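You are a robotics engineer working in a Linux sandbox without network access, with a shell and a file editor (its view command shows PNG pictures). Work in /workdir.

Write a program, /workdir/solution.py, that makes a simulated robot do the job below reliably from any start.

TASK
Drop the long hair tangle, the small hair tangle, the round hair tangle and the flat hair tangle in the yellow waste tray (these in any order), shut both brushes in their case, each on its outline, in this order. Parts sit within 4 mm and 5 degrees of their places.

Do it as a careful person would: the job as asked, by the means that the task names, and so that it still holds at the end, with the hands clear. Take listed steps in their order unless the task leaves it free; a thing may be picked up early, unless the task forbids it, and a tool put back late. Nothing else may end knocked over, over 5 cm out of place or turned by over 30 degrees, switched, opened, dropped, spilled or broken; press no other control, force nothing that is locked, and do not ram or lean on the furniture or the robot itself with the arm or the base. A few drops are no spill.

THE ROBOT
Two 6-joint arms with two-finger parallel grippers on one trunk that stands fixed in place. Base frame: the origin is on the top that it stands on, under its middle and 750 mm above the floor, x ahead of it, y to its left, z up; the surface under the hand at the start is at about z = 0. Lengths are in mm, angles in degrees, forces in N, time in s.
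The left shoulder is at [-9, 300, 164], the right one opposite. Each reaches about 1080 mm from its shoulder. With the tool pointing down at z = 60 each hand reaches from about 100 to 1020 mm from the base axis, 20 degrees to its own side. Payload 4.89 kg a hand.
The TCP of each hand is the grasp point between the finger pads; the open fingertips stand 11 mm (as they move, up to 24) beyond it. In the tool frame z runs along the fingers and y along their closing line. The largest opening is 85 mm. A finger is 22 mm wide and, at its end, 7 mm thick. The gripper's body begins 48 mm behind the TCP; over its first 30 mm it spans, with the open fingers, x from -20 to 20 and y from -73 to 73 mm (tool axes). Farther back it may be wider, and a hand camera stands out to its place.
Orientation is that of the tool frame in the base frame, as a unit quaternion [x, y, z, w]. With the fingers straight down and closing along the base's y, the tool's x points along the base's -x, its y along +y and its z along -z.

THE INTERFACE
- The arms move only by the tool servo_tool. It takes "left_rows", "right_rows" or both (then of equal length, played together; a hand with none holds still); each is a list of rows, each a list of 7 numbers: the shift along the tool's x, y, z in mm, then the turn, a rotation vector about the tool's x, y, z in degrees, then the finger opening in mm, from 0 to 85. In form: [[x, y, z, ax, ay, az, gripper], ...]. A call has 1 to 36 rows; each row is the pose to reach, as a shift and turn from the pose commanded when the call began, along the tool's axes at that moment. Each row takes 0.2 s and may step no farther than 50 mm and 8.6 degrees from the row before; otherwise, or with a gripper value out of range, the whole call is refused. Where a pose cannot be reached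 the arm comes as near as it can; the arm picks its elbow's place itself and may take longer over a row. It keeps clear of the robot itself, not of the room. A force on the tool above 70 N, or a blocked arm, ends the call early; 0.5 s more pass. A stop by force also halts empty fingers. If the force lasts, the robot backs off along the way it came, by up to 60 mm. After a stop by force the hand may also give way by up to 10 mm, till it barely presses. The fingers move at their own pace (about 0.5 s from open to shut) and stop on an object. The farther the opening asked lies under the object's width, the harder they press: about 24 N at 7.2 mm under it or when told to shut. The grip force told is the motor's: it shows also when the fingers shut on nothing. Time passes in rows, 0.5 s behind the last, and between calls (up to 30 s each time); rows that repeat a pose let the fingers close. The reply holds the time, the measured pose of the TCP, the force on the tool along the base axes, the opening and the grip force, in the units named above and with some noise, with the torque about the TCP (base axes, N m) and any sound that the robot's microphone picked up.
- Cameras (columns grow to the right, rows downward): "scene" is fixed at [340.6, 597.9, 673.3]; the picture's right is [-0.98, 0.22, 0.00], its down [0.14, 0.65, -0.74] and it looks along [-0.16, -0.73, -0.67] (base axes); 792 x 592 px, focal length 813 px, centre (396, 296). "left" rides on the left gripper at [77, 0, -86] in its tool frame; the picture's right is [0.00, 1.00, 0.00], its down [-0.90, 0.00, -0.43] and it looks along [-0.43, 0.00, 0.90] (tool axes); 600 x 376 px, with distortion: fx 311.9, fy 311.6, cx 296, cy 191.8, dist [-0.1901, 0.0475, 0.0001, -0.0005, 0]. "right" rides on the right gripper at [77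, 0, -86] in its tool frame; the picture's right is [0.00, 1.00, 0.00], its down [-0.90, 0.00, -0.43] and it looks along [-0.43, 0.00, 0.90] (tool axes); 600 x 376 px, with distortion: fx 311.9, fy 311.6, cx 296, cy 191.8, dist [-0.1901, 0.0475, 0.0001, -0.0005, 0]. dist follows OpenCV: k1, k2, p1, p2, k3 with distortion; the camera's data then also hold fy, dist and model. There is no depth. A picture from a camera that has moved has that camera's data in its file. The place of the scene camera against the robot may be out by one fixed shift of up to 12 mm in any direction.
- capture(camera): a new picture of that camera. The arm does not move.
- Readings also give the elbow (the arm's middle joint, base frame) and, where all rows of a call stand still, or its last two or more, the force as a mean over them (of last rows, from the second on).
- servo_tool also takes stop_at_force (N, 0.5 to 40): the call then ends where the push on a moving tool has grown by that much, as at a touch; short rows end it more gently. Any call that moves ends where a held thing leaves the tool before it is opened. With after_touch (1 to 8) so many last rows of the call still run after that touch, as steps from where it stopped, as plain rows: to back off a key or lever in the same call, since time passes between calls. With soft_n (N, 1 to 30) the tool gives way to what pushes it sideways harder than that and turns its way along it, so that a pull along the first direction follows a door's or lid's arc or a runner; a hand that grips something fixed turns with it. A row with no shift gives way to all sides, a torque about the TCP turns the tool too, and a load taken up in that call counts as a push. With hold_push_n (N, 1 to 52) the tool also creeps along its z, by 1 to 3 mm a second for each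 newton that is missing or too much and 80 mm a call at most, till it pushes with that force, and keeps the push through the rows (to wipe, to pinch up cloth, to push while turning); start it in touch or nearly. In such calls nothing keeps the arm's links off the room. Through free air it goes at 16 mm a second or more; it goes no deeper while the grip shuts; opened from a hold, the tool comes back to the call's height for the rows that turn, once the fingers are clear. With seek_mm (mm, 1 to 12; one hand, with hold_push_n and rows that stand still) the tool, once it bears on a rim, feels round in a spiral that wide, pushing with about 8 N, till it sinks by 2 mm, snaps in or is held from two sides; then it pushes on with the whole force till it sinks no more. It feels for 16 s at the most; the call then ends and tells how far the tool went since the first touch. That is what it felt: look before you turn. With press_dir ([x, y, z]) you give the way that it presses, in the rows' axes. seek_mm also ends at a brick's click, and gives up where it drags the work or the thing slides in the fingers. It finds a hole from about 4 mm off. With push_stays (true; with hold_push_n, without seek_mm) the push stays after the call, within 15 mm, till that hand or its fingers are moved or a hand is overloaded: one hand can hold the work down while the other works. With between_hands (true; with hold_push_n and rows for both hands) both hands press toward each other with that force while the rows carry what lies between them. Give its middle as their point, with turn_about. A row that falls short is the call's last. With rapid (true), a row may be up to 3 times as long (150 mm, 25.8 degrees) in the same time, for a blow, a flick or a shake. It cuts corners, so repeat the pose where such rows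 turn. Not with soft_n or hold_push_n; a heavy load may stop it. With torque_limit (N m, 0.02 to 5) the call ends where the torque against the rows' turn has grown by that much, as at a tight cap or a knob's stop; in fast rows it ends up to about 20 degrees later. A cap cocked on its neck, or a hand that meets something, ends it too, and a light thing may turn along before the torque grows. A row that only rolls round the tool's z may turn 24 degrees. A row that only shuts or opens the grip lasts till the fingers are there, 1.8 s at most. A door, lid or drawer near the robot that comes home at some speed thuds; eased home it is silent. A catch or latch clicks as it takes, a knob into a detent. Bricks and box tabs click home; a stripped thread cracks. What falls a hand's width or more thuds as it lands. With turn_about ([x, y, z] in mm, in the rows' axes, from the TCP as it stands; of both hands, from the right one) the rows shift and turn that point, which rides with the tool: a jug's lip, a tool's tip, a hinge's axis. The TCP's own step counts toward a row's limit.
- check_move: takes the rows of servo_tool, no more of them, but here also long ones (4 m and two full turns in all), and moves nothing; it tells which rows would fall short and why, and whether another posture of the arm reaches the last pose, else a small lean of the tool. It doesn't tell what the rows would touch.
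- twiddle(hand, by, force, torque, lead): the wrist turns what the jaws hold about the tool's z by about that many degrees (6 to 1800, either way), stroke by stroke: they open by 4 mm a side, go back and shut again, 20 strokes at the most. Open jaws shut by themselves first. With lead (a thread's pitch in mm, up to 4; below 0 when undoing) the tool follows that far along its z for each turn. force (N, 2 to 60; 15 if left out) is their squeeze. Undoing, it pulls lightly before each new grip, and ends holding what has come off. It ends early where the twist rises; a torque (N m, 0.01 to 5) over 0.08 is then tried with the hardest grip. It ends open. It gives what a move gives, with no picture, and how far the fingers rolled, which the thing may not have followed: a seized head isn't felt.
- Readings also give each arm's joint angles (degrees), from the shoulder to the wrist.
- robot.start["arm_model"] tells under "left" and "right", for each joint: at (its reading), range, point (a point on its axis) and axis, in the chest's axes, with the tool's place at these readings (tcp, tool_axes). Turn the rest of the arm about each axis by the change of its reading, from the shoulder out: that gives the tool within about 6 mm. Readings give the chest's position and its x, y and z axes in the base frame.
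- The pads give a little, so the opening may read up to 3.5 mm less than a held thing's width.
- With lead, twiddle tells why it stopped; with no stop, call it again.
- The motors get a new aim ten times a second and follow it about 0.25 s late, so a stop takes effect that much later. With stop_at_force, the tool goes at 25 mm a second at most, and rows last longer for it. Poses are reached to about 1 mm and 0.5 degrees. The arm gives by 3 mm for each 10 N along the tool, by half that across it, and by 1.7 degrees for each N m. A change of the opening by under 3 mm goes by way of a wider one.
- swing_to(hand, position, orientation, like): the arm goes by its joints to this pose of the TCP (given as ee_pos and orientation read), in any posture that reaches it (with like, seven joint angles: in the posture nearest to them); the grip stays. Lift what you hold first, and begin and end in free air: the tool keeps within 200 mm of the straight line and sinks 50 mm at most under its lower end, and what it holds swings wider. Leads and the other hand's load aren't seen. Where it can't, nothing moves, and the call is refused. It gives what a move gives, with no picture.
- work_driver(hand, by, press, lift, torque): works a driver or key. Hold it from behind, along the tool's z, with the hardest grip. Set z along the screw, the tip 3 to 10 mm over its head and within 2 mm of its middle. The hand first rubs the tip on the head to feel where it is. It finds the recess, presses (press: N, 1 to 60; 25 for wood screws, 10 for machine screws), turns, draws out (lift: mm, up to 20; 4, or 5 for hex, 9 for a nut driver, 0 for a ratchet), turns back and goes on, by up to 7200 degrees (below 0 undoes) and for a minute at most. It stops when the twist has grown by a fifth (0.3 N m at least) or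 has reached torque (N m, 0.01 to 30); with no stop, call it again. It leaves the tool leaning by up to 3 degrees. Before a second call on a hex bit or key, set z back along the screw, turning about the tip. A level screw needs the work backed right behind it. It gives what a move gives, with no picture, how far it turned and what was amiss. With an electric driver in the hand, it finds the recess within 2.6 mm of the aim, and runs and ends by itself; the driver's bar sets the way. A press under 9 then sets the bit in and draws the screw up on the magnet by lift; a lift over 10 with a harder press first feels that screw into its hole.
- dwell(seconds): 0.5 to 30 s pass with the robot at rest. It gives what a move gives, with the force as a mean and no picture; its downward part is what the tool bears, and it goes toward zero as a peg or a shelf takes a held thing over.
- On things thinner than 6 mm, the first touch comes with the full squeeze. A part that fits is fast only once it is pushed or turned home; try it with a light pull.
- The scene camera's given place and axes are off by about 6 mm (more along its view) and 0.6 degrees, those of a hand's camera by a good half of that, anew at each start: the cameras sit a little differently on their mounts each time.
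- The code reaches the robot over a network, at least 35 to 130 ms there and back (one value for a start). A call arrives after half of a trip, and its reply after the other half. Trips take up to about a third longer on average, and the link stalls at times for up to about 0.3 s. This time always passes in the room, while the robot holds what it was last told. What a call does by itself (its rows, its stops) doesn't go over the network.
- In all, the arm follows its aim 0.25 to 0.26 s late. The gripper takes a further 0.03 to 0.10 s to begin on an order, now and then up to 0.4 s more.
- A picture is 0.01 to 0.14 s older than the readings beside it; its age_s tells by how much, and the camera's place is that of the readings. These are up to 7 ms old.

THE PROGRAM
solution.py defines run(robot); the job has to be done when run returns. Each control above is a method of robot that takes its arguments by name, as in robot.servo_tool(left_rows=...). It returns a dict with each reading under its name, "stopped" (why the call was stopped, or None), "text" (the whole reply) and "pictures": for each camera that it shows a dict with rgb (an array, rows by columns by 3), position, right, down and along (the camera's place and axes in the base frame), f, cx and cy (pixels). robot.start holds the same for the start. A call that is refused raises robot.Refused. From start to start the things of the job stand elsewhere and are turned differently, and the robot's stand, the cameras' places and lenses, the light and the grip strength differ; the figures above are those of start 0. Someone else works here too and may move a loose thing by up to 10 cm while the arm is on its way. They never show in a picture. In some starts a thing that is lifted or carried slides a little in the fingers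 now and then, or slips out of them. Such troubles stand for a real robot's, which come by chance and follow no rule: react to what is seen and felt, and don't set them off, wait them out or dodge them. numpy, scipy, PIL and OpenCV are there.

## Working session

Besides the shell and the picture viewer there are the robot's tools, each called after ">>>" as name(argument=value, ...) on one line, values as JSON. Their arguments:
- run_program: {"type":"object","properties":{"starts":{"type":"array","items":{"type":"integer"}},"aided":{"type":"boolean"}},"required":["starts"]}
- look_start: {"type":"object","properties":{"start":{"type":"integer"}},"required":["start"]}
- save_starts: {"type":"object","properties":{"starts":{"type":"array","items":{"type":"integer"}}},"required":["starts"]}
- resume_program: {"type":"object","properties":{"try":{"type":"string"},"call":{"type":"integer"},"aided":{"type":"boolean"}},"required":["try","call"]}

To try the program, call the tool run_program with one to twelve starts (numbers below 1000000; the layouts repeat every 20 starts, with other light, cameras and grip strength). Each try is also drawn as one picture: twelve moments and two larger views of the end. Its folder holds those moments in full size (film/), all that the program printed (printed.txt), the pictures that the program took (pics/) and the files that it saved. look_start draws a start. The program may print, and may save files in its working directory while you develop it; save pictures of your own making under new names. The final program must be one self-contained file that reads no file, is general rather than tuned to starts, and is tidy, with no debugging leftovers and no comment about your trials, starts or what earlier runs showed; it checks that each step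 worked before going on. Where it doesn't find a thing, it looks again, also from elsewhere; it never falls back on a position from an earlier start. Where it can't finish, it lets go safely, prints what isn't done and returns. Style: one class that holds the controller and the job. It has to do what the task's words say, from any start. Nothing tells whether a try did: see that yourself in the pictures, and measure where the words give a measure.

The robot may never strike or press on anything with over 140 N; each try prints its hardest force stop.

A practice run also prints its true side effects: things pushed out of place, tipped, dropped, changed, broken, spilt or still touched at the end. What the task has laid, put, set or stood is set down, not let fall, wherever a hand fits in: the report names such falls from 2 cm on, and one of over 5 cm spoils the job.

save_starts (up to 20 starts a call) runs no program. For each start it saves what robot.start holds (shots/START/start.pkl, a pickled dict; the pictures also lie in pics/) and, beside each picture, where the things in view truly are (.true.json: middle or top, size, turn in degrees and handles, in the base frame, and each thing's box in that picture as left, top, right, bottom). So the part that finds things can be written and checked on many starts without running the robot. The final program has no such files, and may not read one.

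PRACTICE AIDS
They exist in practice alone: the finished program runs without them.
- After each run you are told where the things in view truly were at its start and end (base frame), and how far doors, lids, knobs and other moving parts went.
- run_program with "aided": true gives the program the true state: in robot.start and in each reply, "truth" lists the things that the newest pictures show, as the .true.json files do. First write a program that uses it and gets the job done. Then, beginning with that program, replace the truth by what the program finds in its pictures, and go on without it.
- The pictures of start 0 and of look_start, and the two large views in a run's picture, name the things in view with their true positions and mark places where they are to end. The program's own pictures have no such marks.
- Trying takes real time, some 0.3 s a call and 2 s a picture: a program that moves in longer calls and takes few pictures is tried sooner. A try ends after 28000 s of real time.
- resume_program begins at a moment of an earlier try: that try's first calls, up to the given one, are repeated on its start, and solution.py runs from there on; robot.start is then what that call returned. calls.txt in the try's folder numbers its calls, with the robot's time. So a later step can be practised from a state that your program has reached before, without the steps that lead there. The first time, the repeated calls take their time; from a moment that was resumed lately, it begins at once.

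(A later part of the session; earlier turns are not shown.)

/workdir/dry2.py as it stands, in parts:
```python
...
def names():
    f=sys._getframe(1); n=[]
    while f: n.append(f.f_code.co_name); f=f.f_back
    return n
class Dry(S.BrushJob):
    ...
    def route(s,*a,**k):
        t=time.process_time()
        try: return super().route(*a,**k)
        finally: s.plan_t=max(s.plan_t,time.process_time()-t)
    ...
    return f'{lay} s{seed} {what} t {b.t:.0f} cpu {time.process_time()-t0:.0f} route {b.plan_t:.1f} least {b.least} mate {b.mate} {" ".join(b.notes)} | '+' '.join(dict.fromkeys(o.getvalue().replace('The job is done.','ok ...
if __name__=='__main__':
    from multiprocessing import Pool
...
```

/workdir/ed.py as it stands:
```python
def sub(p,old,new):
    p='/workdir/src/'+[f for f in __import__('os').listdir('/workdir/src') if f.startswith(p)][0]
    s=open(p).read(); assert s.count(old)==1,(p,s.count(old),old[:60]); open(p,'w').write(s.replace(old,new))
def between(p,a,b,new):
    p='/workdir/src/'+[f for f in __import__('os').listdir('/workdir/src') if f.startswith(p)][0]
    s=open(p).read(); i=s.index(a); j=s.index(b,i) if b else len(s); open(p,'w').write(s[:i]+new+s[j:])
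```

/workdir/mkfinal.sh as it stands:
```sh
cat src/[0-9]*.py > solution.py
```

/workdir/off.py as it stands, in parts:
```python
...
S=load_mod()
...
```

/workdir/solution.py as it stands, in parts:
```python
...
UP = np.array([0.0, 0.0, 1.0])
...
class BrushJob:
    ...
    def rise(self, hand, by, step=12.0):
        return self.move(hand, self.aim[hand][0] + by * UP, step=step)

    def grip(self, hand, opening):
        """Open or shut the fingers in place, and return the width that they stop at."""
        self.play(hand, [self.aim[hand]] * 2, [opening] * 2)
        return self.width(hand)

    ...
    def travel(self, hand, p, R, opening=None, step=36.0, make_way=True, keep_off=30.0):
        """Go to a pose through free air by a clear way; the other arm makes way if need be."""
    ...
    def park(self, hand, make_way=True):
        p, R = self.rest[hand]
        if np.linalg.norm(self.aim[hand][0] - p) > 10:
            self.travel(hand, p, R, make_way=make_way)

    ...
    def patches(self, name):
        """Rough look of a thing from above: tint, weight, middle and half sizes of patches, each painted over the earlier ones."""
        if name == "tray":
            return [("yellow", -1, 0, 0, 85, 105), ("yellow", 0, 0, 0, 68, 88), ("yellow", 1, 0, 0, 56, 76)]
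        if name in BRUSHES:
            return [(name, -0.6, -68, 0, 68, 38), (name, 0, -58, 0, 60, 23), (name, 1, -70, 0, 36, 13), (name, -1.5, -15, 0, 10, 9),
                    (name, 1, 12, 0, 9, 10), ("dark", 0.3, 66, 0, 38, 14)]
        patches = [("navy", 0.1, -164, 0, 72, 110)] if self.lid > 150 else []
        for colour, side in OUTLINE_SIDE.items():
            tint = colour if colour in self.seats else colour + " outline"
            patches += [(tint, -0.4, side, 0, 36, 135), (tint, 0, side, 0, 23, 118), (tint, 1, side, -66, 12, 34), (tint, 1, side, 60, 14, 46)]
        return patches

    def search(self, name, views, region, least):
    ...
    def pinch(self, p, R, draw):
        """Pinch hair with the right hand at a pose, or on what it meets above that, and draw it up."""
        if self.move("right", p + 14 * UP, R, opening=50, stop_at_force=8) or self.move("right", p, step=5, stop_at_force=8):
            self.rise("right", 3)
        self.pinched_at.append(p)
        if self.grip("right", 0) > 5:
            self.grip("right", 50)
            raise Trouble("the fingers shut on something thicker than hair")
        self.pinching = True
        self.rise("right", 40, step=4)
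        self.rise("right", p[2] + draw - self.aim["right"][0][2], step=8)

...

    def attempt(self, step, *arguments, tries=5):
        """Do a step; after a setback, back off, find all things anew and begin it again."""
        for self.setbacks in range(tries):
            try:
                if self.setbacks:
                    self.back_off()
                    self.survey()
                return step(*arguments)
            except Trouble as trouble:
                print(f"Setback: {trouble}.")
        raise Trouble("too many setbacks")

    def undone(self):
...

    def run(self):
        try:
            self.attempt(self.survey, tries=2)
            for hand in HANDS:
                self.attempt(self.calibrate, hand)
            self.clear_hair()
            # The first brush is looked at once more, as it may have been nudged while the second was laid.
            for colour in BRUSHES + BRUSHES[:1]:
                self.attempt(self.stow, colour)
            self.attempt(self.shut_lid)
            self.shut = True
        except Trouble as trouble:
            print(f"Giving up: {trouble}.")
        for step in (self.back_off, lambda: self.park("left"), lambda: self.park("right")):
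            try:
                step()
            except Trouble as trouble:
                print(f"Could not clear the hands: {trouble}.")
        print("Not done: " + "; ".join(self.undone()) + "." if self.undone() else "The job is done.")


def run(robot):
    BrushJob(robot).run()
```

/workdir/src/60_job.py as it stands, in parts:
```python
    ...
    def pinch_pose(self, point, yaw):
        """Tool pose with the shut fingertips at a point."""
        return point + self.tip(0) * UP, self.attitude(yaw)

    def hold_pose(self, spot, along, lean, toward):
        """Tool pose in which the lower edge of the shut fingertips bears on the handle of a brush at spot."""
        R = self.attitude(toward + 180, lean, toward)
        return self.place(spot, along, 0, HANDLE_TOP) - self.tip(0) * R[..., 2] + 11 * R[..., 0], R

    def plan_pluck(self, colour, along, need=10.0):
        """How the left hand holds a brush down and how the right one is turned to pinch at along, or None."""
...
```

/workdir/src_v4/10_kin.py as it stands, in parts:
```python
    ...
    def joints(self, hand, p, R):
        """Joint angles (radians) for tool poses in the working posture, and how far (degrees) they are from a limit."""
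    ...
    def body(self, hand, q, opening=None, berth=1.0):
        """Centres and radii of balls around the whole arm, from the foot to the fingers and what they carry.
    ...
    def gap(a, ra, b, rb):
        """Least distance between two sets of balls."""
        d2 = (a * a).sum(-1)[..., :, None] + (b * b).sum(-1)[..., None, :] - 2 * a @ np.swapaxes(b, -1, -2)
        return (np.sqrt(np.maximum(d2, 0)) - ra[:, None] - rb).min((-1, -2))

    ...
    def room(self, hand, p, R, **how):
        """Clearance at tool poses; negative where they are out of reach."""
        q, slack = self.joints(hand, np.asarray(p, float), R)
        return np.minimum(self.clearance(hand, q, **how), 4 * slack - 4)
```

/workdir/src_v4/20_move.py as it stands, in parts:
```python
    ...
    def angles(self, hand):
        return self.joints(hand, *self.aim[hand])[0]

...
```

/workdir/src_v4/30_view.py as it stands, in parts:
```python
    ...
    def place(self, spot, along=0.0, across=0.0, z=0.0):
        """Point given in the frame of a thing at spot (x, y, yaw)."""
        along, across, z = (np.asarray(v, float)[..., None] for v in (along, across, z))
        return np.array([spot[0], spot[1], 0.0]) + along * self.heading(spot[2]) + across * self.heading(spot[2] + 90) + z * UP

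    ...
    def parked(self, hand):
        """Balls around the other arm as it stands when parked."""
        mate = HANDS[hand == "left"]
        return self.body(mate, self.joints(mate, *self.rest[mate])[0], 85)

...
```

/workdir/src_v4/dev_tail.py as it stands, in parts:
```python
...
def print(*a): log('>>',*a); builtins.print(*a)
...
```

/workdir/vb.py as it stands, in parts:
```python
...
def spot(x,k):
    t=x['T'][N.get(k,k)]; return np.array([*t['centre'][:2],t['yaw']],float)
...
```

>>> run_program(starts=[70000,70001,70002,70003,70004])

```text
start 70000: the program ran to its end; ended at 425 s after 183 calls; force stops 0; side effects: none; picture: runs/041_start70000/film.png
truly, at the start (base frame, mm): long hair tangle middle [348.0, -227.0, 32.0]; waste tray top [451.0, -403.0, 4.0], turned -88.0 degrees; small hair tangle middle [391.0, -229.0, 32.0]; round hair tangle middle [328.0, -111.0, 32.0]; flat hair tangle middle [288.0, -110.0, 32.0]; brush case middle [257.0, 91.0, 12.0], turned 173.0 degrees; mint hairbrush middle [248.0, -104.0, 14.0], turned -5.0 degrees; pink hairbrush middle [304.0, -234.0, 14.0], turned 4.0 degrees; brush case lid middle [420.0, 72.0, 15.0], turned to 176.0 degrees (shut 0.0, open 176.0); yellow waste tray middle [451.0, -403.0, 18.0], turned -88.0 degrees
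truly, at the end (base frame, mm): long hair tangle middle [421.0, -424.0, 9.0]; waste tray top [451.0, -403.0, 4.0], turned -88.0 degrees; small hair tangle middle [489.0, -374.0, 9.0]; round hair tangle middle [484.0, -427.0, 12.0]; flat hair tangle middle [416.0, -379.0, 8.0]; brush case middle [252.0, 94.0, 12.0], turned 173.0 degrees; mint hairbrush middle [286.0, 88.0, 19.0], turned -96.0 degrees; pink hairbrush middle [217.0, 99.0, 19.0], turned -97.0 degrees
truly, parts that move: brush case lid turns from 0 (shut) to 176 (open) degrees: 176 at the start, -0 to 176 on the way, -0 at the end
The job is done.

start 70001: the program ran to its end; ended at 419 s after 182 calls; force stops 0; side effects: none; picture: runs/041_start70001/film.png
truly, at the start (base frame, mm): long hair tangle middle [353.0, -529.0, 32.0]; waste tray top [473.0, -689.0, 4.0], turned -112.0 degrees; small hair tangle middle [390.0, -551.0, 32.0]; round hair tangle middle [508.0, -387.0, 32.0]; flat hair tangle middle [468.0, -389.0, 32.0]; brush case middle [458.0, -193.0, 12.0], turned -48.0 degrees; mint hairbrush middle [428.0, -386.0, 14.0], turned -1.0 degrees; pink hairbrush middle [310.0, -516.0, 14.0], turned -23.0 degrees; brush case lid middle [350.0, -71.0, 15.0], turned to 176.0 degrees (shut 0.0, open 176.0); old toothbrush middle [260.0, 115.0, 8.0], turned -10.0 degrees; brush-cleaning rake middle [251.0, 180.0, 7.0], turned 10.0 degrees; lilac hairbrush middle [306.0, 260.0, 14.0], turned 3.0 degrees; yellow waste tray middle [473.0, -689.0, 18.0], turned -112.0 degrees; plastic cup middle [405.0, 350.0, 50.0], turned -90.0 degrees
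truly, at the end (base frame, mm): long hair tangle middle [433.0, -695.0, 9.0]; waste tray top [473.0, -689.0, 4.0], turned -112.0 degrees; small hair tangle middle [521.0, -672.0, 8.0]; round hair tangle middle [503.0, -723.0, 12.0]; flat hair tangle middle [446.0, -652.0, 8.0]; brush case middle [466.0, -200.0, 12.0], turned -48.0 degrees; plastic cup middle [405.0, 350.0, 50.0], turned -90.0 degrees; yellow waste tray middle [473.0, -689.0, 18.0], turned -112.0 degrees; lilac hairbrush middle [306.0, 260.0, 14.0], turned 3.0 degrees; sponge middle [250.0, 350.0, 16.0]; hair dryer middle [467.0, 462.0, 35.0], turned -90.0 degrees; spray bottle middle [440.0, 595.0, 135.0], turned 0.0 degrees
truly, parts that move: brush case lid turns from 0 (shut) to 176 (open) degrees: 176 at the start, -0 to 176 on the way, -0 at the end; hair dryer switch slides from 0 (shut) to 24 (open) mm: -0 at the start, -0 to -0 on the way, -0 at the end
The job is done.

start 70002: the program ran to its end; ended at 428 s after 184 calls; force stops 0; side effects: none; picture: runs/041_start70002/film.png
truly, at the start (base frame, mm): long hair tangle middle [444.0, -281.0, 32.0]; waste tray top [287.0, -428.0, 4.0], turned -70.0 degrees; small hair tangle middle [485.0, -292.0, 32.0]; round hair tangle middle [255.0, -124.0, 32.0]; flat hair tangle middle [215.0, -119.0, 32.0]; brush case middle [299.0, 71.0, 12.0], turned -74.0 degrees; mint hairbrush middle [176.0, -110.0, 14.0], turned -11.0 degrees; pink hairbrush middle [399.0, -279.0, 14.0], turned -8.0 degrees; yellow waste tray middle [287.0, -428.0, 18.0], turned -70.0 degrees; brush case lid middle [255.0, 228.0, 15.0], turned to 176.0 degrees (shut 0.0, open 176.0)
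truly, at the end (base frame, mm): long hair tangle middle [262.0, -454.0, 9.0]; waste tray top [287.0, -428.0, 4.0], turned -70.0 degrees; small hair tangle middle [328.0, -396.0, 8.0]; round hair tangle middle [327.0, -439.0, 9.0]; flat hair tangle middle [247.0, -416.0, 8.0]; brush case middle [303.0, 70.0, 12.0], turned -74.0 degrees
truly, parts that move: brush case lid turns from 0 (shut) to 176 (open) degrees: 176 at the start, -0 to 176 on the way, -0 at the end
The job is done.

start 70003: the program ran to its end; ended at 419 s after 184 calls; force stops 0; side effects: none; picture: runs/041_start70003/film.png
truly, at the start (base frame, mm): long hair tangle middle [430.0, -299.0, 32.0]; waste tray top [407.0, -473.0, 4.0], turned -62.0 degrees; small hair tangle middle [471.0, -311.0, 32.0]; round hair tangle middle [433.0, -213.0, 32.0]; flat hair tangle middle [393.0, -215.0, 32.0]; brush case middle [330.0, 6.0, 12.0], turned -8.0 degrees; mint hairbrush middle [353.0, -213.0, 14.0], turned 0.0 degrees; pink hairbrush middle [385.0, -297.0, 14.0], turned -8.0 degrees; yellow waste tray middle [407.0, -473.0, 18.0], turned -62.0 degrees
truly, at the end (base frame, mm): long hair tangle middle [391.0, -503.0, 9.0]; waste tray top [407.0, -473.0, 4.0], turned -62.0 degrees; small hair tangle middle [434.0, -431.0, 8.0]; round hair tangle middle [448.0, -481.0, 12.0]; flat hair tangle middle [365.0, -469.0, 8.0]; brush case middle [333.0, 4.0, 12.0], turned -7.0 degrees; old toothbrush middle [260.0, 315.0, 8.0], turned -10.0 degrees
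truly, parts that move: brush case lid turns from 0 (shut) to 176 (open) degrees: 176 at the start, -0 to 176 on the way, -0 at the end; centre table drawer slides from 0 (shut) to 344 (open) mm: 0 at the start, 0 to 0 on the way, 0 at the end; top right table drawer slides from 0 (shut) to 344 (open) mm: 0 at the start, 0 to 0 on the way, 0 at the end
The job is done.

start 70004: the program ran to its end; ended at 514 s after 211 calls; force stops 0; side effects: none; picture: runs/041_start70004/film.png
truly, at the start (base frame, mm): long hair tangle middle [293.0, -539.0, 32.0]; waste tray top [353.0, -745.0, 4.0], turned -91.0 degrees; small hair tangle middle [335.0, -544.0, 32.0]; round hair tangle middle [337.0, -407.0, 32.0]; flat hair tangle middle [299.0, -397.0, 32.0]; brush case middle [366.0, -176.0, 12.0], turned -75.0 degrees; mint hairbrush middle [262.0, -381.0, 14.0], turned -20.0 degrees; pink hairbrush middle [248.0, -544.0, 14.0], turned 0.0 degrees; brush case lid middle [325.0, -17.0, 16.0], turned to 175.4 degrees (shut 0.0, open 176.0); yellow waste tray middle [353.0, -745.0, 18.0], turned -91.0 degrees; old toothbrush middle [210.0, 65.0, 9.0], turned -10.0 degrees; brush-cleaning rake middle [201.0, 130.0, 7.0], turned 10.0 degrees; lilac hairbrush middle [256.0, 210.0, 14.0], turned 3.0 degrees; plastic cup middle [355.0, 300.0, 50.0], turned -90.0 degrees
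truly, at the end (base frame, mm): long hair tangle middle [325.0, -764.0, 9.0]; waste tray top [353.0, -745.0, 4.0], turned -91.0 degrees; small hair tangle middle [383.0, -723.0, 8.0]; round hair tangle middle [384.0, -771.0, 9.0]; flat hair tangle middle [324.0, -723.0, 8.0]; brush case middle [366.0, -179.0, 12.0], turned -75.0 degrees; yellow waste tray middle [353.0, -745.0, 18.0], turned -91.0 degrees; plastic cup middle [355.0, 300.0, 50.0], turned -90.0 degrees; spray bottle middle [390.0, 545.0, 135.0], turned 0.0 degrees; hair dryer middle [417.0, 412.0, 35.0], turned -90.0 degrees; lilac hairbrush middle [256.0, 210.0, 14.0], turned 3.0 degrees
truly, parts that move: brush case lid turns from 0 (shut) to 176 (open) degrees: 175.4 at the start, -0 to 175.6 on the way, -0 at the end; hair dryer switch slides from 0 (shut) to 24 (open) mm: -0 at the start, -0 to -0 on the way, -0 at the end
The job is done.
```

View /workdir/runs/041_start70001/film.png

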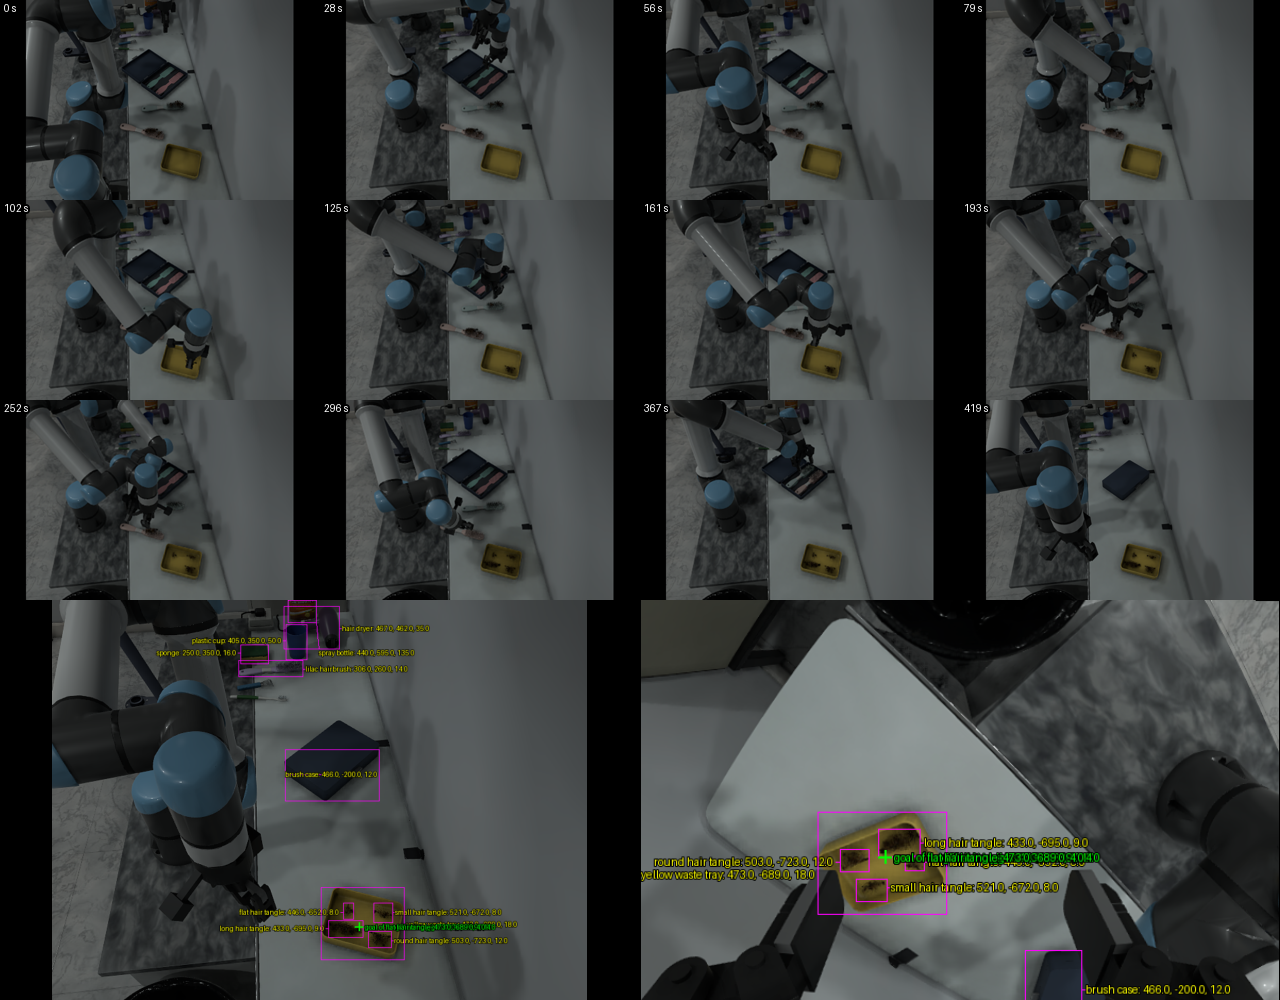

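```bash
cd /workdir; awk 'length>140 {print NR": "length}' solution.py; cat runs/041_*/printed.txt
```

```text
698: 143
The job is done.
The job is done.
The job is done.
The job is done.
The job is done.
```

```bash
cd /workdir; python3 - <<'E'
from ed import *
sub('40','''            patches += [(tint, -0.4, side, 0, 36, 135), (tint, 0, side, 0, 23, 118), (tint, 1, side, -66, 12, 34), (tint, 1, side, 60, 14, 46)]
''','''            patches += [(tint, -0.4, side, 0, 36, 135), (tint, 0, side, 0, 23, 118),
                        (tint, 1, side, -66, 12, 34), (tint, 1, side, 60, 14, 46)]
''')
sub('60','''        self.pinching = True
        self.rise("right", 40, step=4)
''','''        self.pinching, self.picked_at = True, (p, R)
        self.rise("right", 40, step=4)
''')
sub('60','''    def attempt(self, step''','''    def put_back_hair(self):
        """Let go of a tangle that could not be taken to the tray, just above where it was pinched."""
        if self.pinching:
            p, R = self.picked_at
            self.travel("right", p + 25 * UP, R, step=28)
            self.grip("right", 60)
            self.pinching = False
            self.rise("right", 60)

    def attempt(self, step''')
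sub('60','''        except Trouble as trouble:
            print(f"Giving up: {trouble}.")
        for step in (self.back_off, lambda: self.park("left"), lambda: self.park("right")):
''','''        except Exception as error:  # Whatever went wrong, the hands still let go and clear off.
            print(f"Giving up: {error}.")
        for step in (self.back_off, self.put_back_hair, lambda: self.park("left"), lambda: self.park("right")):
''')
sub('60','''    def run(self):
''','''    def run(self):
        """The whole job: look, clear the hair, stow the brushes, shut the lid, and report."""
''')
E
sh mkfinal.sh; python3 -c "import ast;ast.parse(open('solution.py').read())"; awk 'length>140' solution.py | wc -l; md5sum solution.py; cp solution.py final_a.py
```

```text
0
87f342017865dc27dd9cce785548dcbf  solution.py
```

>>> run_program(starts=[70005,70006,70007,70008,70009,70010,70011,70012])

```text
start 70005: the program ran to its end; ended at 591 s after 214 calls; force stops 0; side effects: none; picture: runs/042_start70005/film.png
truly, at the start (base frame, mm): long hair tangle middle [358.0, -526.0, 32.0]; waste tray top [433.0, -685.0, 4.0], turned -115.0 degrees; small hair tangle middle [399.0, -537.0, 32.0]; round hair tangle middle [433.0, -388.0, 32.0]; flat hair tangle middle [395.0, -396.0, 32.0]; brush case middle [284.0, -186.0, 12.0], turned -28.0 degrees; mint hairbrush middle [354.0, -399.0, 14.0], turned 7.0 degrees; pink hairbrush middle [313.0, -524.0, 14.0], turned -8.0 degrees; old toothbrush middle [260.0, 115.0, 8.0], turned -10.0 degrees; yellow waste tray middle [433.0, -685.0, 18.0], turned -115.0 degrees; brush-cleaning rake middle [251.0, 180.0, 7.0], turned 10.0 degrees; brush case lid middle [139.0, -110.0, 15.0], turned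 to 176.0 degrees (shut 0.0, open 176.0); lilac hairbrush middle [306.0, 260.0, 14.0], turned 3.0 degrees
truly, at the end (base frame, mm): long hair tangle middle [396.0, -688.0, 9.0]; waste tray top [433.0, -685.0, 4.0], turned -115.0 degrees; small hair tangle middle [473.0, -683.0, 8.0]; round hair tangle middle [456.0, -722.0, 12.0]; flat hair tangle middle [409.0, -651.0, 8.0]; brush case middle [288.0, -185.0, 12.0], turned -26.0 degrees; mint hairbrush middle [256.0, -170.0, 19.0], turned 64.0 degrees; pink hairbrush middle [320.0, -201.0, 19.0], turned 64.0 degrees; spray bottle trigger middle [403.0, 595.0, 225.0], turned to -0.0 degrees (shut 0.0, open 20.0); plastic cup middle [405.0, 350.0, 50.0], turned -90.0 degrees; yellow waste tray middle [433.0, -685.0, 18.0], turned -115.0 degrees; lilac hairbrush middle [306.0, 260.0, 14.0], turned 3.0 degrees; hair dryer switch middle [438.0, 496.0, 44.0], slid to -0.0 (shut 0.0, open 24.0); sponge middle [250.0, 350.0, 16.0]; hair dryer middle [467.0, 462.0, 35.0], turned -90.0 degrees; spray bottle middle [440.0, 595.0, 135.0], turned 0.0 degrees
truly, parts that move: brush case lid turns from 0 (shut) to 176 (open) degrees: 176 at the start, -0 to 176 on the way, -0 at the end; hair dryer switch slides from 0 (shut) to 24 (open) mm: -0 at the start, -0 to -0 on the way, -0 at the end; top right table drawer slides from 0 (shut) to 344 (open) mm: 0 at the start, 0 to 0 on the way, 0 at the end; spray bottle trigger turns from 0 (shut) to 20 (open) degrees: -0 at the start, -0 to -0 on the way, -0 at the end
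Setback: no clear way for the left hand.
The job is done.

start 70006: the program ran to its end; ended at 458 s after 200 calls; force stops 0; side effects: none; picture: runs/042_start70006/film.png
truly, at the start (base frame, mm): long hair tangle middle [520.0, -489.0, 32.0]; waste tray top [319.0, -610.0, 4.0], turned -91.0 degrees; small hair tangle middle [562.0, -499.0, 32.0]; round hair tangle middle [456.0, -319.0, 32.0]; flat hair tangle middle [417.0, -312.0, 32.0]; brush case middle [425.0, -105.0, 12.0], turned -106.0 degrees; mint hairbrush middle [378.0, -301.0, 14.0], turned -14.0 degrees; pink hairbrush middle [475.0, -488.0, 14.0], turned -7.0 degrees; brush case lid middle [471.0, 53.0, 15.0], turned to 176.0 degrees (shut 0.0, open 176.0); yellow waste tray middle [319.0, -610.0, 18.0], turned -91.0 degrees
truly, at the end (base frame, mm): long hair tangle middle [282.0, -629.0, 9.0]; waste tray top [319.0, -610.0, 4.0], turned -91.0 degrees; small hair tangle middle [358.0, -575.0, 8.0]; round hair tangle middle [350.0, -635.0, 9.0]; flat hair tangle middle [298.0, -598.0, 8.0]; brush case middle [425.0, -106.0, 12.0], turned -106.0 degrees; yellow waste tray middle [319.0, -610.0, 18.0], turned -91.0 degrees; lilac hairbrush middle [306.0, 310.0, 14.0], turned 3.0 degrees; sponge middle [250.0, 400.0, 16.0]; brush-cleaning rake middle [251.0, 230.0, 7.0], turned 10.0 degrees
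truly, parts that move: brush case lid turns from 0 (shut) to 176 (open) degrees: 176 at the start, -0 to 176 on the way, -0 at the end; spray bottle trigger turns from 0 (shut) to 20 (open) degrees: -0 at the start, -0 to -0 on the way, -0 at the end
The job is done.

start 70007: the program ran to its end; ended at 472 s after 196 calls; force stops 0; side effects: none; picture: runs/042_start70007/film.png
truly, at the start (base frame, mm): long hair tangle middle [358.0, -448.0, 32.0]; waste tray top [344.0, -612.0, 4.0], turned -72.0 degrees; small hair tangle middle [400.0, -453.0, 32.0]; round hair tangle middle [499.0, -328.0, 32.0]; flat hair tangle middle [460.0, -335.0, 32.0]; brush case middle [320.0, -121.0, 12.0], turned -137.0 degrees; mint hairbrush middle [420.0, -337.0, 14.0], turned 6.0 degrees; pink hairbrush middle [313.0, -452.0, 14.0], turned 0.0 degrees; brush case lid middle [439.0, -8.0, 15.0], turned to 176.0 degrees (shut 0.0, open 176.0)
truly, at the end (base frame, mm): long hair tangle middle [334.0, -642.0, 9.0]; waste tray top [344.0, -612.0, 4.0], turned -72.0 degrees; small hair tangle middle [367.0, -583.0, 8.0]; round hair tangle middle [384.0, -624.0, 9.0]; flat hair tangle middle [283.0, -606.0, 8.0]; brush case middle [317.0, -123.0, 12.0], turned -136.0 degrees; mint hairbrush middle [343.0, -98.0, 19.0], turned -46.0 degrees; yellow waste tray middle [344.0, -612.0, 18.0], turned -72.0 degrees; plastic cup middle [405.0, 400.0, 50.0], turned -90.0 degrees; lilac hairbrush middle [306.0, 310.0, 14.0], turned 3.0 degrees; sponge middle [250.0, 400.0, 16.0]; brush-cleaning rake middle [251.0, 230.0, 7.0], turned 10.0 degrees
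truly, parts that move: brush case lid turns from 0 (shut) to 176 (open) degrees: 176 at the start, -0 to 176 on the way, -0 at the end; hair dryer switch slides from 0 (shut) to 24 (open) mm: -0 at the start, -0 to -0 on the way, -0 at the end
The job is done.

start 70008: the program ran to its end; ended at 444 s after 194 calls; force stops 0; side effects: none; picture: runs/042_start70008/film.png
truly, at the start (base frame, mm): long hair tangle middle [407.0, -449.0, 32.0]; waste tray top [349.0, -621.0, 4.0], turned -90.0 degrees; small hair tangle middle [450.0, -455.0, 32.0]; round hair tangle middle [345.0, -329.0, 32.0]; flat hair tangle middle [306.0, -337.0, 32.0]; brush case middle [355.0, -185.0, 12.0], turned -79.0 degrees; mint hairbrush middle [266.0, -341.0, 14.0], turned 8.0 degrees; pink hairbrush middle [362.0, -454.0, 14.0], turned 0.0 degrees; brush case lid middle [324.0, -24.0, 15.0], turned to 176.0 degrees (shut 0.0, open 176.0); yellow waste tray middle [349.0, -621.0, 18.0], turned -90.0 degrees; old toothbrush middle [260.0, 165.0, 8.0], turned -10.0 degrees; brush-cleaning rake middle [251.0, 230.0, 7.0], turned 10.0 degrees
truly, at the end (base frame, mm): long hair tangle middle [312.0, -638.0, 9.0]; waste tray top [349.0, -621.0, 4.0], turned -90.0 degrees; small hair tangle middle [386.0, -587.0, 8.0]; round hair tangle middle [384.0, -646.0, 11.0]; flat hair tangle middle [316.0, -599.0, 8.0]; brush case middle [359.0, -187.0, 12.0], turned -79.0 degrees; yellow waste tray middle [349.0, -621.0, 18.0], turned -90.0 degrees; plastic cup middle [405.0, 400.0, 50.0], turned -90.0 degrees; lilac hairbrush middle [306.0, 310.0, 14.0], turned 3.0 degrees; sponge middle [250.0, 400.0, 16.0]; brush-cleaning rake middle [251.0, 230.0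, 7.0], turned 10.0 degrees
truly, parts that move: brush case lid turns from 0 (shut) to 176 (open) degrees: 176 at the start, -0 to 176 on the way, -0 at the end
The job is done.

start 70009: the program ran to its end; ended at 426 s after 186 calls; force stops 0; side effects: none; picture: runs/042_start70009/film.png
truly, at the start (base frame, mm): long hair tangle middle [399.0, -338.0, 32.0]; waste tray top [315.0, -522.0, 4.0], turned -119.0 degrees; small hair tangle middle [441.0, -337.0, 32.0]; round hair tangle middle [332.0, -151.0, 32.0]; flat hair tangle middle [293.0, -158.0, 32.0]; brush case middle [378.0, 37.0, 12.0], turned -151.0 degrees; mint hairbrush middle [253.0, -159.0, 14.0], turned 5.0 degrees; pink hairbrush middle [355.0, -349.0, 14.0], turned 9.0 degrees; brush case lid middle [521.0, 117.0, 15.0], turned to 176.0 degrees (shut 0.0, open 176.0); yellow waste tray middle [315.0, -522.0, 18.0], turned -119.0 degrees
truly, at the end (base frame, mm): long hair tangle middle [272.0, -517.0, 9.0]; waste tray top [315.0, -522.0, 4.0], turned -119.0 degrees; small hair tangle middle [367.0, -513.0, 8.0]; round hair tangle middle [330.0, -560.0, 9.0]; flat hair tangle middle [295.0, -484.0, 8.0]; brush case middle [375.0, 35.0, 12.0], turned -150.0 degrees; mint hairbrush middle [406.0, 52.0, 19.0], turned -60.0 degrees; pink hairbrush middle [345.0, 16.0, 19.0], turned -60.0 degrees; yellow waste tray middle [315.0, -522.0, 18.0], turned -119.0 degrees; plastic cup middle [405.0, 500.0, 50.0], turned -90.0 degrees; lilac hairbrush middle [306.0, 410.0, 14.0], turned 3.0 degrees; brush-cleaning rake middle [251.0, 330.0, 7.0], turned 10.0 degrees; old toothbrush middle [260.0, 265.0, 8.0], turned -10.0 degrees
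truly, parts that move: brush case lid turns from 0 (shut) to 176 (open) degrees: 176 at the start, -0 to 176 on the way, -0 at the end; top right table drawer slides from 0 (shut) to 344 (open) mm: 0 at the start, 0 to 0 on the way, 0 at the end
The job is done.

start 70010: the program ran to its end; ended at 436 s after 188 calls; force stops 0; side effects: none; picture: runs/042_start70010/film.png
truly, at the start (base frame, mm): long hair tangle middle [345.0, -254.0, 32.0]; waste tray top [344.0, -394.0, 4.0], turned -90.0 degrees; small hair tangle middle [388.0, -252.0, 32.0]; round hair tangle middle [441.0, -117.0, 32.0]; flat hair tangle middle [402.0, -113.0, 32.0]; brush case middle [330.0, 135.0, 12.0], turned 149.0 degrees; mint hairbrush middle [362.0, -105.0, 14.0], turned -9.0 degrees; pink hairbrush middle [302.0, -266.0, 14.0], turned 9.0 degrees; brush case lid middle [471.0, 51.0, 15.0], turned to 176.0 degrees (shut 0.0, open 176.0); yellow waste tray middle [344.0, -394.0, 18.0], turned -90.0 degrees
truly, at the end (base frame, mm): long hair tangle middle [306.0, -413.0, 9.0]; waste tray top [344.0, -394.0, 4.0], turned -90.0 degrees; small hair tangle middle [377.0, -376.0, 8.0]; round hair tangle middle [379.0, -416.0, 12.0]; brush case middle [326.0, 138.0, 12.0], turned 151.0 degrees; brush case lid middle [325.0, 139.0, 39.0], turned to -0.0 degrees (shut 0.0, open 176.0)
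truly, parts that move: brush case lid turns from 0 (shut) to 176 (open) degrees: 176 at the start, -0 to 176 on the way, -0 at the end
The job is done.

start 70011: the program ran to its end; ended at 485 s after 194 calls; force stops 0; side effects: none; picture: runs/042_start70011/film.png
truly, at the start (base frame, mm): long hair tangle middle [460.0, -567.0, 32.0]; waste tray top [452.0, -696.0, 4.0], turned -88.0 degrees; small hair tangle middle [503.0, -570.0, 32.0]; round hair tangle middle [369.0, -424.0, 32.0]; flat hair tangle middle [330.0, -429.0, 32.0]; brush case middle [327.0, -188.0, 12.0], turned -147.0 degrees; mint hairbrush middle [289.0, -429.0, 14.0], turned 3.0 degrees; pink hairbrush middle [416.0, -574.0, 14.0], turned 3.0 degrees; brush case lid middle [463.0, -98.0, 15.0], turned to 176.0 degrees (shut 0.0, open 176.0); old toothbrush middle [260.0, 65.0, 8.0], turned -10.0 degrees; brush-cleaning rake middle [251.0, 130.0, 7.0], turned 10.0 degrees; lilac hairbrush middle [306.0, 210.0, 14.0], turned 3.0 degrees; plastic cup middle [405.0, 300.0, 50.0], turned -90.0 degrees
truly, at the end (base frame, mm): long hair tangle middle [422.0, -719.0, 9.0]; waste tray top [452.0, -696.0, 4.0], turned -88.0 degrees; small hair tangle middle [492.0, -659.0, 8.0]; round hair tangle middle [492.0, -717.0, 9.0]; flat hair tangle middle [417.0, -679.0, 8.0]; brush case middle [328.0, -191.0, 12.0], turned -146.0 degrees; plastic cup middle [405.0, 300.0, 50.0], turned -90.0 degrees; yellow waste tray middle [452.0, -696.0, 18.0], turned -88.0 degrees; hair dryer switch middle [438.0, 446.0, 44.0], slid to -0.0 (shut 0.0, open 24.0); spray bottle middle [440.0, 545.0, 135.0], turned 0.0 degrees; hair dryer middle [467.0, 412.0, 35.0], turned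 -90.0 degrees; lilac hairbrush middle [306.0, 210.0, 14.0], turned 3.0 degrees; sponge middle [250.0, 300.0, 16.0]
truly, parts that move: brush case lid turns from 0 (shut) to 176 (open) degrees: 176 at the start, -0 to 176 on the way, -0 at the end; hair dryer switch slides from 0 (shut) to 24 (open) mm: -0 at the start, -0 to -0 on the way, -0 at the end
The job is done.

start 70012: the program ran to its end; ended at 423 s after 183 calls; force stops 0; side effects: none; picture: runs/042_start70012/film.png
truly, at the start (base frame, mm): long hair tangle middle [419.0, -553.0, 32.0]; waste tray top [451.0, -706.0, 4.0], turned -102.0 degrees; small hair tangle middle [462.0, -554.0, 32.0]; round hair tangle middle [504.0, -419.0, 32.0]; flat hair tangle middle [467.0, -432.0, 32.0]; brush case middle [413.0, -225.0, 12.0], turned -65.0 degrees; mint hairbrush middle [427.0, -441.0, 14.0], turned 15.0 degrees; pink hairbrush middle [375.0, -563.0, 14.0], turned 6.0 degrees; brush case lid middle [343.0, -76.0, 15.0], turned to 176.0 degrees (shut 0.0, open 176.0); old toothbrush middle [260.0, 65.0, 8.0], turned -10.0 degrees; yellow waste tray middle [451.0, -706.0, 18.0], turned -102.0 degrees; brush-cleaning rake middle [251.0, 130.0, 7.0], turned 10.0 degrees; lilac hairbrush middle [306.0, 210.0, 14.0], turned 3.0 degrees; plastic cup middle [405.0, 300.0, 50.0], turned -90.0 degrees
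truly, at the end (base frame, mm): long hair tangle middle [412.0, -718.0, 9.0]; waste tray top [451.0, -706.0, 4.0], turned -102.0 degrees; small hair tangle middle [482.0, -687.0, 8.0]; round hair tangle middle [476.0, -735.0, 9.0]; flat hair tangle middle [421.0, -681.0, 8.0]; brush case middle [416.0, -222.0, 12.0], turned -65.0 degrees; spray bottle trigger middle [403.0, 545.0, 225.0], turned to -0.0 degrees (shut 0.0, open 20.0); plastic cup middle [405.0, 300.0, 50.0], turned -90.0 degrees; yellow waste tray middle [451.0, -706.0, 18.0], turned -102.0 degrees; spray bottle middle [440.0, 545.0, 135.0], turned 0.0 degrees; hair dryer middle [467.0, 412.0, 35.0], turned -90.0 degrees; lilac hairbrush middle [306.0, 210.0, 14.0], turned 3.0 degrees; sponge middle [250.0, 300.0, 16.0]
truly, parts that move: brush case lid turns from 0 (shut) to 176 (open) degrees: 176 at the start, -0 to 176 on the way, -0 at the end; spray bottle trigger turns from 0 (shut) to 20 (open) degrees: -0 at the start, -0 to -0 on the way, -0 at the end; hair dryer switch slides from 0 (shut) to 24 (open) mm: -0 at the start, -0 to -0 on the way, -0 at the end; top right table drawer slides from 0 (shut) to 344 (open) mm: 0 at the start, 0 to 0 on the way, 0 at the end
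The job is done.
```

```bash
cd /workdir; python3 - <<'E'
import cv2,numpy as np
a=cv2.imread('runs/042_start70010/film.png')[600:]; b=cv2.imread('runs/042_start70007/film.png')[600:]
cv2.imwrite('v/a.png',(255*(np.vstack([a,b])/255.)**0.7).astype(np.uint8))
E
ls runs/042_start70010/pics | tail -30 | tr '\n' ' '; awk '{t=$2; if (t-p>14) print $0, t-p; p=t}' runs/042_start70005/calls.txt; grep -n capture runs/042_start70005/calls.txt | awk '{printf "%s ", $1}'
```

```text
154_right.json 154_right.png 156_right.json 156_right.png 163_right.json 163_right.png 170_right.json 170_right.png 172_right.json 172_right.png 174_left.json 174_left.png 179_left.json 179_left.png 186_left.json 186_left.png 195_right.json 195_right.png 197_right.json 197_right.png 200_right.json 200_right.png 203_left.json 203_left.png 213_right.json 213_right.png 215_right.json 215_right.png 224_right.json 224_right.png 77 201.0 s servo_tool 21.4
91 249.2 s servo_tool 22.3
116 346.8 s servo_tool 34
128 410.2 s servo_tool 34.3
3:3 6:6 8:8 10:10 12:12 14:14 17:17 19:19 21:21 24:24 29:29 40:40 47:47 50:50 53:53 64:64 71:71 74:74 76:76 78:78 89:89 93:93 105:105 112:112 114:114 119:119 122:122 124:124 126:126 130:130 142:142 149:149 152:152 154:154 157:157 159:159 165:165 171:171 173:173 175:175 177:177 183:183 189:189 191:191 193:193 195:195 203:203 205:205 213:213 
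```

View /workdir/v/a.png

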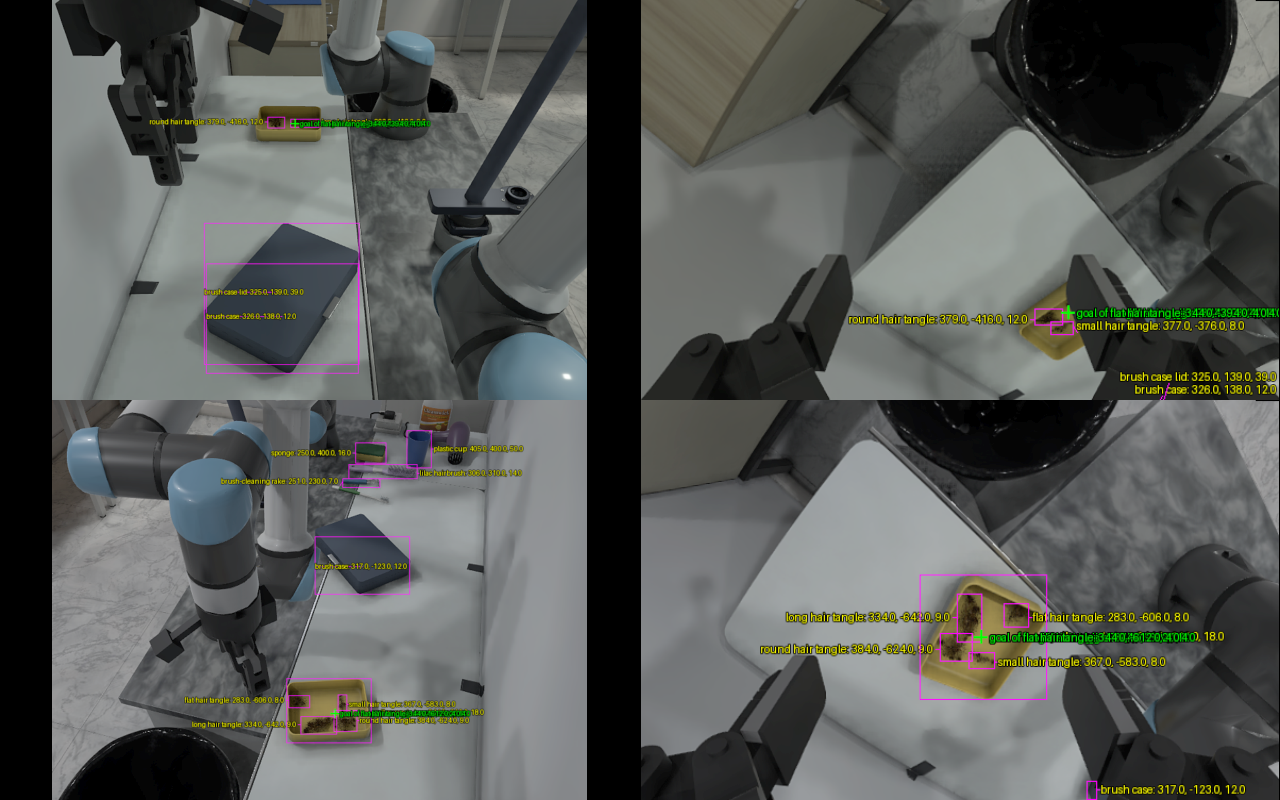

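```bash
cd /workdir; cat > trays.py <<'E'
"""montage of the last close view of the tray, and the last view of the open case, for runs"""
import sys,glob,json,cv2,numpy as np
ims=[]
for d in sorted(sum((glob.glob(f'runs/{a}*') for a in sys.argv[1:]),[])):
    best=None
    for f in sorted(glob.glob(d+'/pics/*_right.png')):
        im=cv2.imread(f); x=im.astype(float)+3; y=(x[...,0]/x[...,1]<0.55)&(x[...,2]>x[...,1])&(x[...,1]>25)
        if y.sum()>11000: best=im,y
    im,y=best; r,c=np.median(np.argwhere(y),axis=0).astype(int); im=cv2.copyMakeBorder(im,150,150,150,150,0)[r+20:r+280,c+20:c+280]
    im=(255*(im/max(1,np.percentile(im,99)))**0.7).clip(0,255).astype(np.uint8); cv2.putText(im,d[-5:],(3,16),0,0.55,(0,0,255),2); ims.append(im)
while len(ims)%5: ims.append(0*ims[0])
cv2.imwrite('v/a.png',np.vstack([np.hstack(ims[i:i+5]) for i in range(0,len(ims),5)]))
E
python3 trays.py 042; sed -n 105,132p runs/042_start70005/calls.txt | tr '\n' ';'; cat runs/042_start70005/pics/$(ls runs/042_start70005/pics | grep json | sed -n 28p)
```

```text
105 295.3 s capture;106 297.5 s servo_tool;107 300.7 s servo_tool;108 301.8 s servo_tool;109 303.2 s servo_tool;110 304.4 s servo_tool;111 305.9 s servo_tool;112 306.0 s capture;113 308.4 s servo_tool;114 308.4 s capture;115 312.8 s servo_tool;116 346.8 s servo_tool;117 349.3 s servo_tool;118 351.9 s servo_tool;119 352.0 s capture;120 354.7 s servo_tool;121 358.0 s servo_tool;122 358.0 s capture;123 361.1 s servo_tool;124 361.2 s capture;125 371.6 s servo_tool;126 371.6 s capture;127 375.9 s servo_tool;128 410.2 s servo_tool;129 415.6 s servo_tool;130 415.6 s capture;131 417.5 s servo_tool;132 419.7 s servo_tool;{"position": [485.4, -466.9, 227.6], "right": [0.6384, 0.7697, -0.0018], "down": [0.734, -0.608, 0.3025], "along": [0.2318, -0.1944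, -0.9532], "f": 311.9, "cx": 296.0, "cy": 191.8, "fy": 311.6, "dist": [-0.1901, 0.0475, 0.0001, -0.0005, 0], "model": "radial", "age_s": 0.032}
```

View /workdir/v/a.png

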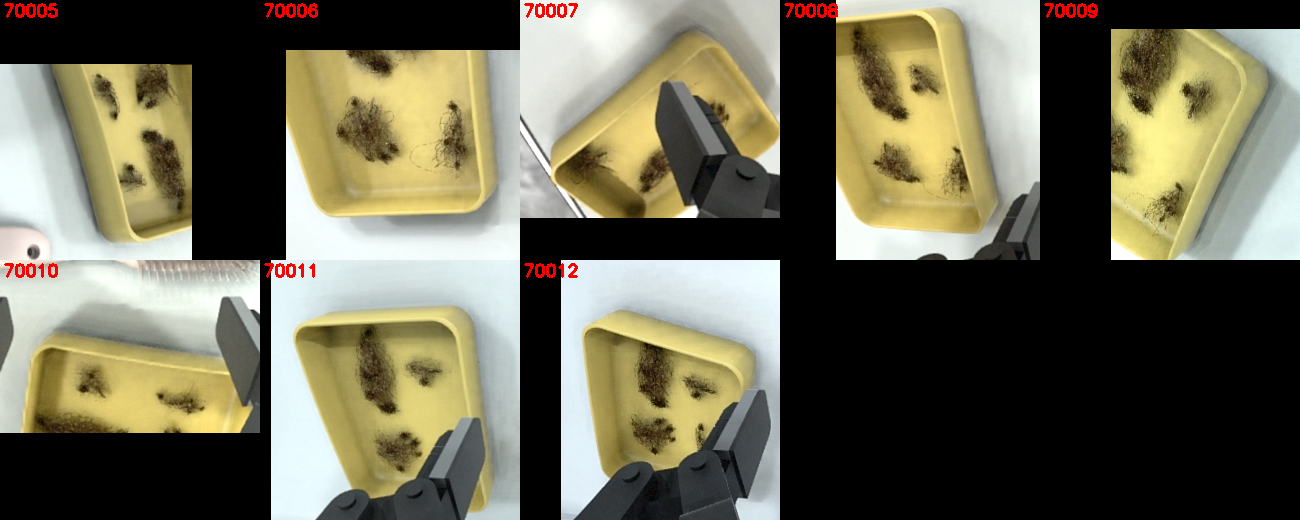

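```bash
cd /workdir; cat > t15.py <<'E'
import os; os.environ['OMP_NUM_THREADS']=os.environ['OPENBLAS_NUM_THREADS']='1'
from dry2 import *
b=Dry(5); b.things={k:v.copy() for k,v in b.W.items()}; b.wall=b.true_wall; b.busy=b.place(b.things["case"], [80, 80, -250, -250], [118, -118, 118, -118])[:, 1].max()
print(b.things,b.wall)
b.aim['left']=b.rest['left']; b.opening['left']=0
print(b.plan_pluck('pink',44),b.plan_pluck('pink',86),b.plan_pluck('mint',41),b.plan_pluck('mint',80))
def show(c):
  for along in (86,44):
    pl=b.plan_pluck(c,along)
    if not pl: continue
    hold,turn=pl; spot=b.things[c]
    pp,RR=b.pinch_pose(b.place(spot,along,0,28.2),spot[2]+turn); b.aim['right']=(pp+75*S.UP,RR); b.opening['right']=50
    p,R=b.hold_pose(spot,*hold); print(c,along,hold,turn,p,np.degrees(b.joints('left',p+60*S.UP,R)[0]),np.degrees(b.angles('right')))
    for dz in (60,90,120,180,240,300):
        q=b.joints('left',p+dz*S.UP,R)[0]; cl,rl=b.body('left',q,0); cr,rr=b.body('right',b.angles('right'))
        d=np.linalg.norm(cl[:,None]-cr,axis=-1)-rl[:,None]-rr; i,j=np.unravel_index(d.argmin(),d.shape)
        print('  ',dz,'own',b.room('left',p+dz*S.UP,R,opening=0,other=False).round(1),'mate',d.min().round(1),i,j,'parked',b.gap(cl,rl,*b.parked('left')).round(1))
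    for s in range(3):
        t=time.process_time()
        try: r=[len(l) for l in b.route('left',p+60*S.UP,R,(0,0))]
        except S.Trouble as e: r=e
        print('   route',r,round(time.process_time()-t,1))
show('pink')
E
python3 t15.py
```

```text
{'case': array([ 282.61, -186.  ,  -27.2 ,    0.  ,  176.  ]), 'tray': array([ 440., -692., -116.,    0.,    0.]), 'mint': array([ 360., -396.,    8.,    0.,    0.]), 'pink': array([ 312., -524.,   -8.,    0.,    0.])} 638.0
None (array([ -64.,   42., -135.]), 180) (array([-80.,  42., -90.]), 180) (array([-64.,  42., -90.]), 180)
pink 86 [ -64.   42. -135.] 180 [ 254.1  -509.61   38.55] [ 60.41  64.35  39.33 117.14  49.83 110.35] [-41.04 -13.9  135.85 121.95  90.   146.96]
   60 own 61.7 mate 28.1 38 41 parked -37.4
   90 own 82.3 mate 15.8 35 31 parked -39.9
   120 own 72.8 mate -2.8 35 31 parked -30.0
   180 own 44.3 mate -41.1 37 31 parked 5.9
   240 own -11.0 mate -82.3 38 31 parked 7.3
   300 own -68.0 mate -55.0 48 30 parked 2.6
   route [81, 9] 0.9
   route [43, 53] 1.2
   route [75, 15] 0.9
```

```bash
cd /workdir; cat > hard.py <<'E'
"""collect hard route queries from dry runs with jittered layouts"""
from dry2 import *
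import copy,pickle
class H(Dry):
    def grow_trees(s,*a):
        s.used=True; return super().grow_trees(*a)
    def route(s,hand,p,R,opening,*a,**k):
        s.used=False; t=time.process_time(); st=dict(things={k:v.copy() for k,v in s.things.items()},seats=dict(s.seats),aim=dict(s.aim),opening=dict(s.opening),load=dict(s.load),carried=s.carried,wall=s.wall,busy=s.busy); ok=True
        try: return super().route(hand,p,R,opening,*a,**k)
        except S.Trouble: ok=False; raise
        finally:
            if s.used or not ok: s.hard.append((st,(hand,p,R,opening),ok,time.process_time()-t,'/'.join(names()[2:4])))
def one2(a):
    lay,seed=a; b=H(lay); b.hard=[]; rng=np.random.default_rng(1000*seed+lay); b.rng=np.random.default_rng(seed)
    for n in b.W: b.W[n][:3]+=rng.normal(0,1,3)*(JIT,JIT,JIT/2)
    o=io.StringIO()
    with contextlib.redirect_stdout(o): b.run()
    print(lay,seed,' '.join(b.notes),[(h[4],h[2],round(h[3])) for h in b.hard if h[3]>3 or not h[2]],' '.join(dict.fromkeys(o.getvalue().replace('The job is done.','ok').split('\n')))[:200],flush=True)
    return [(lay,)+h for h in b.hard]
JIT=float(sys.argv[1])
if __name__=='__main__':
    from multiprocessing import Pool
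    jobs=[(l,int(s)) for s in sys.argv[3].split(',') for l in (list(map(int,sys.argv[4:])) or range(20))]
    with Pool(2) as pool: pickle.dump(sum(pool.map(one2,jobs,1),[]),open(sys.argv[2],'wb'))
E
timeout 560 python3 hard.py 3 hard1.pkl 1,2,3 5 13 2 16
```

```text
13 1 sli sto sto [] ok 
5 1 lay sto sto [] ok 
2 1 sto sto [] ok 
16 1 sto sto [('hold_down/pluck', True, 3)] ok 
5 2 lay sto sto [('hold_down/pluck', True, 6)] ok 
13 2 sli sto sto [('hold_down/pluck', True, 6)] ok 
16 2 sto sto [] ok 
2 2 sto sto [('hold_down/pluck', True, 5)] ok 
5 3 lay sto sto [] ok 
13 3 sli sto sto [('hold_down/pluck', True, 5), ('hold_down/pluck', True, 5), ('hold_down/pluck', True, 3)] ok 
16 3 sto sto [] ok 
2 3 sto sto [('hold_down/pluck', True, 4)] ok 
```

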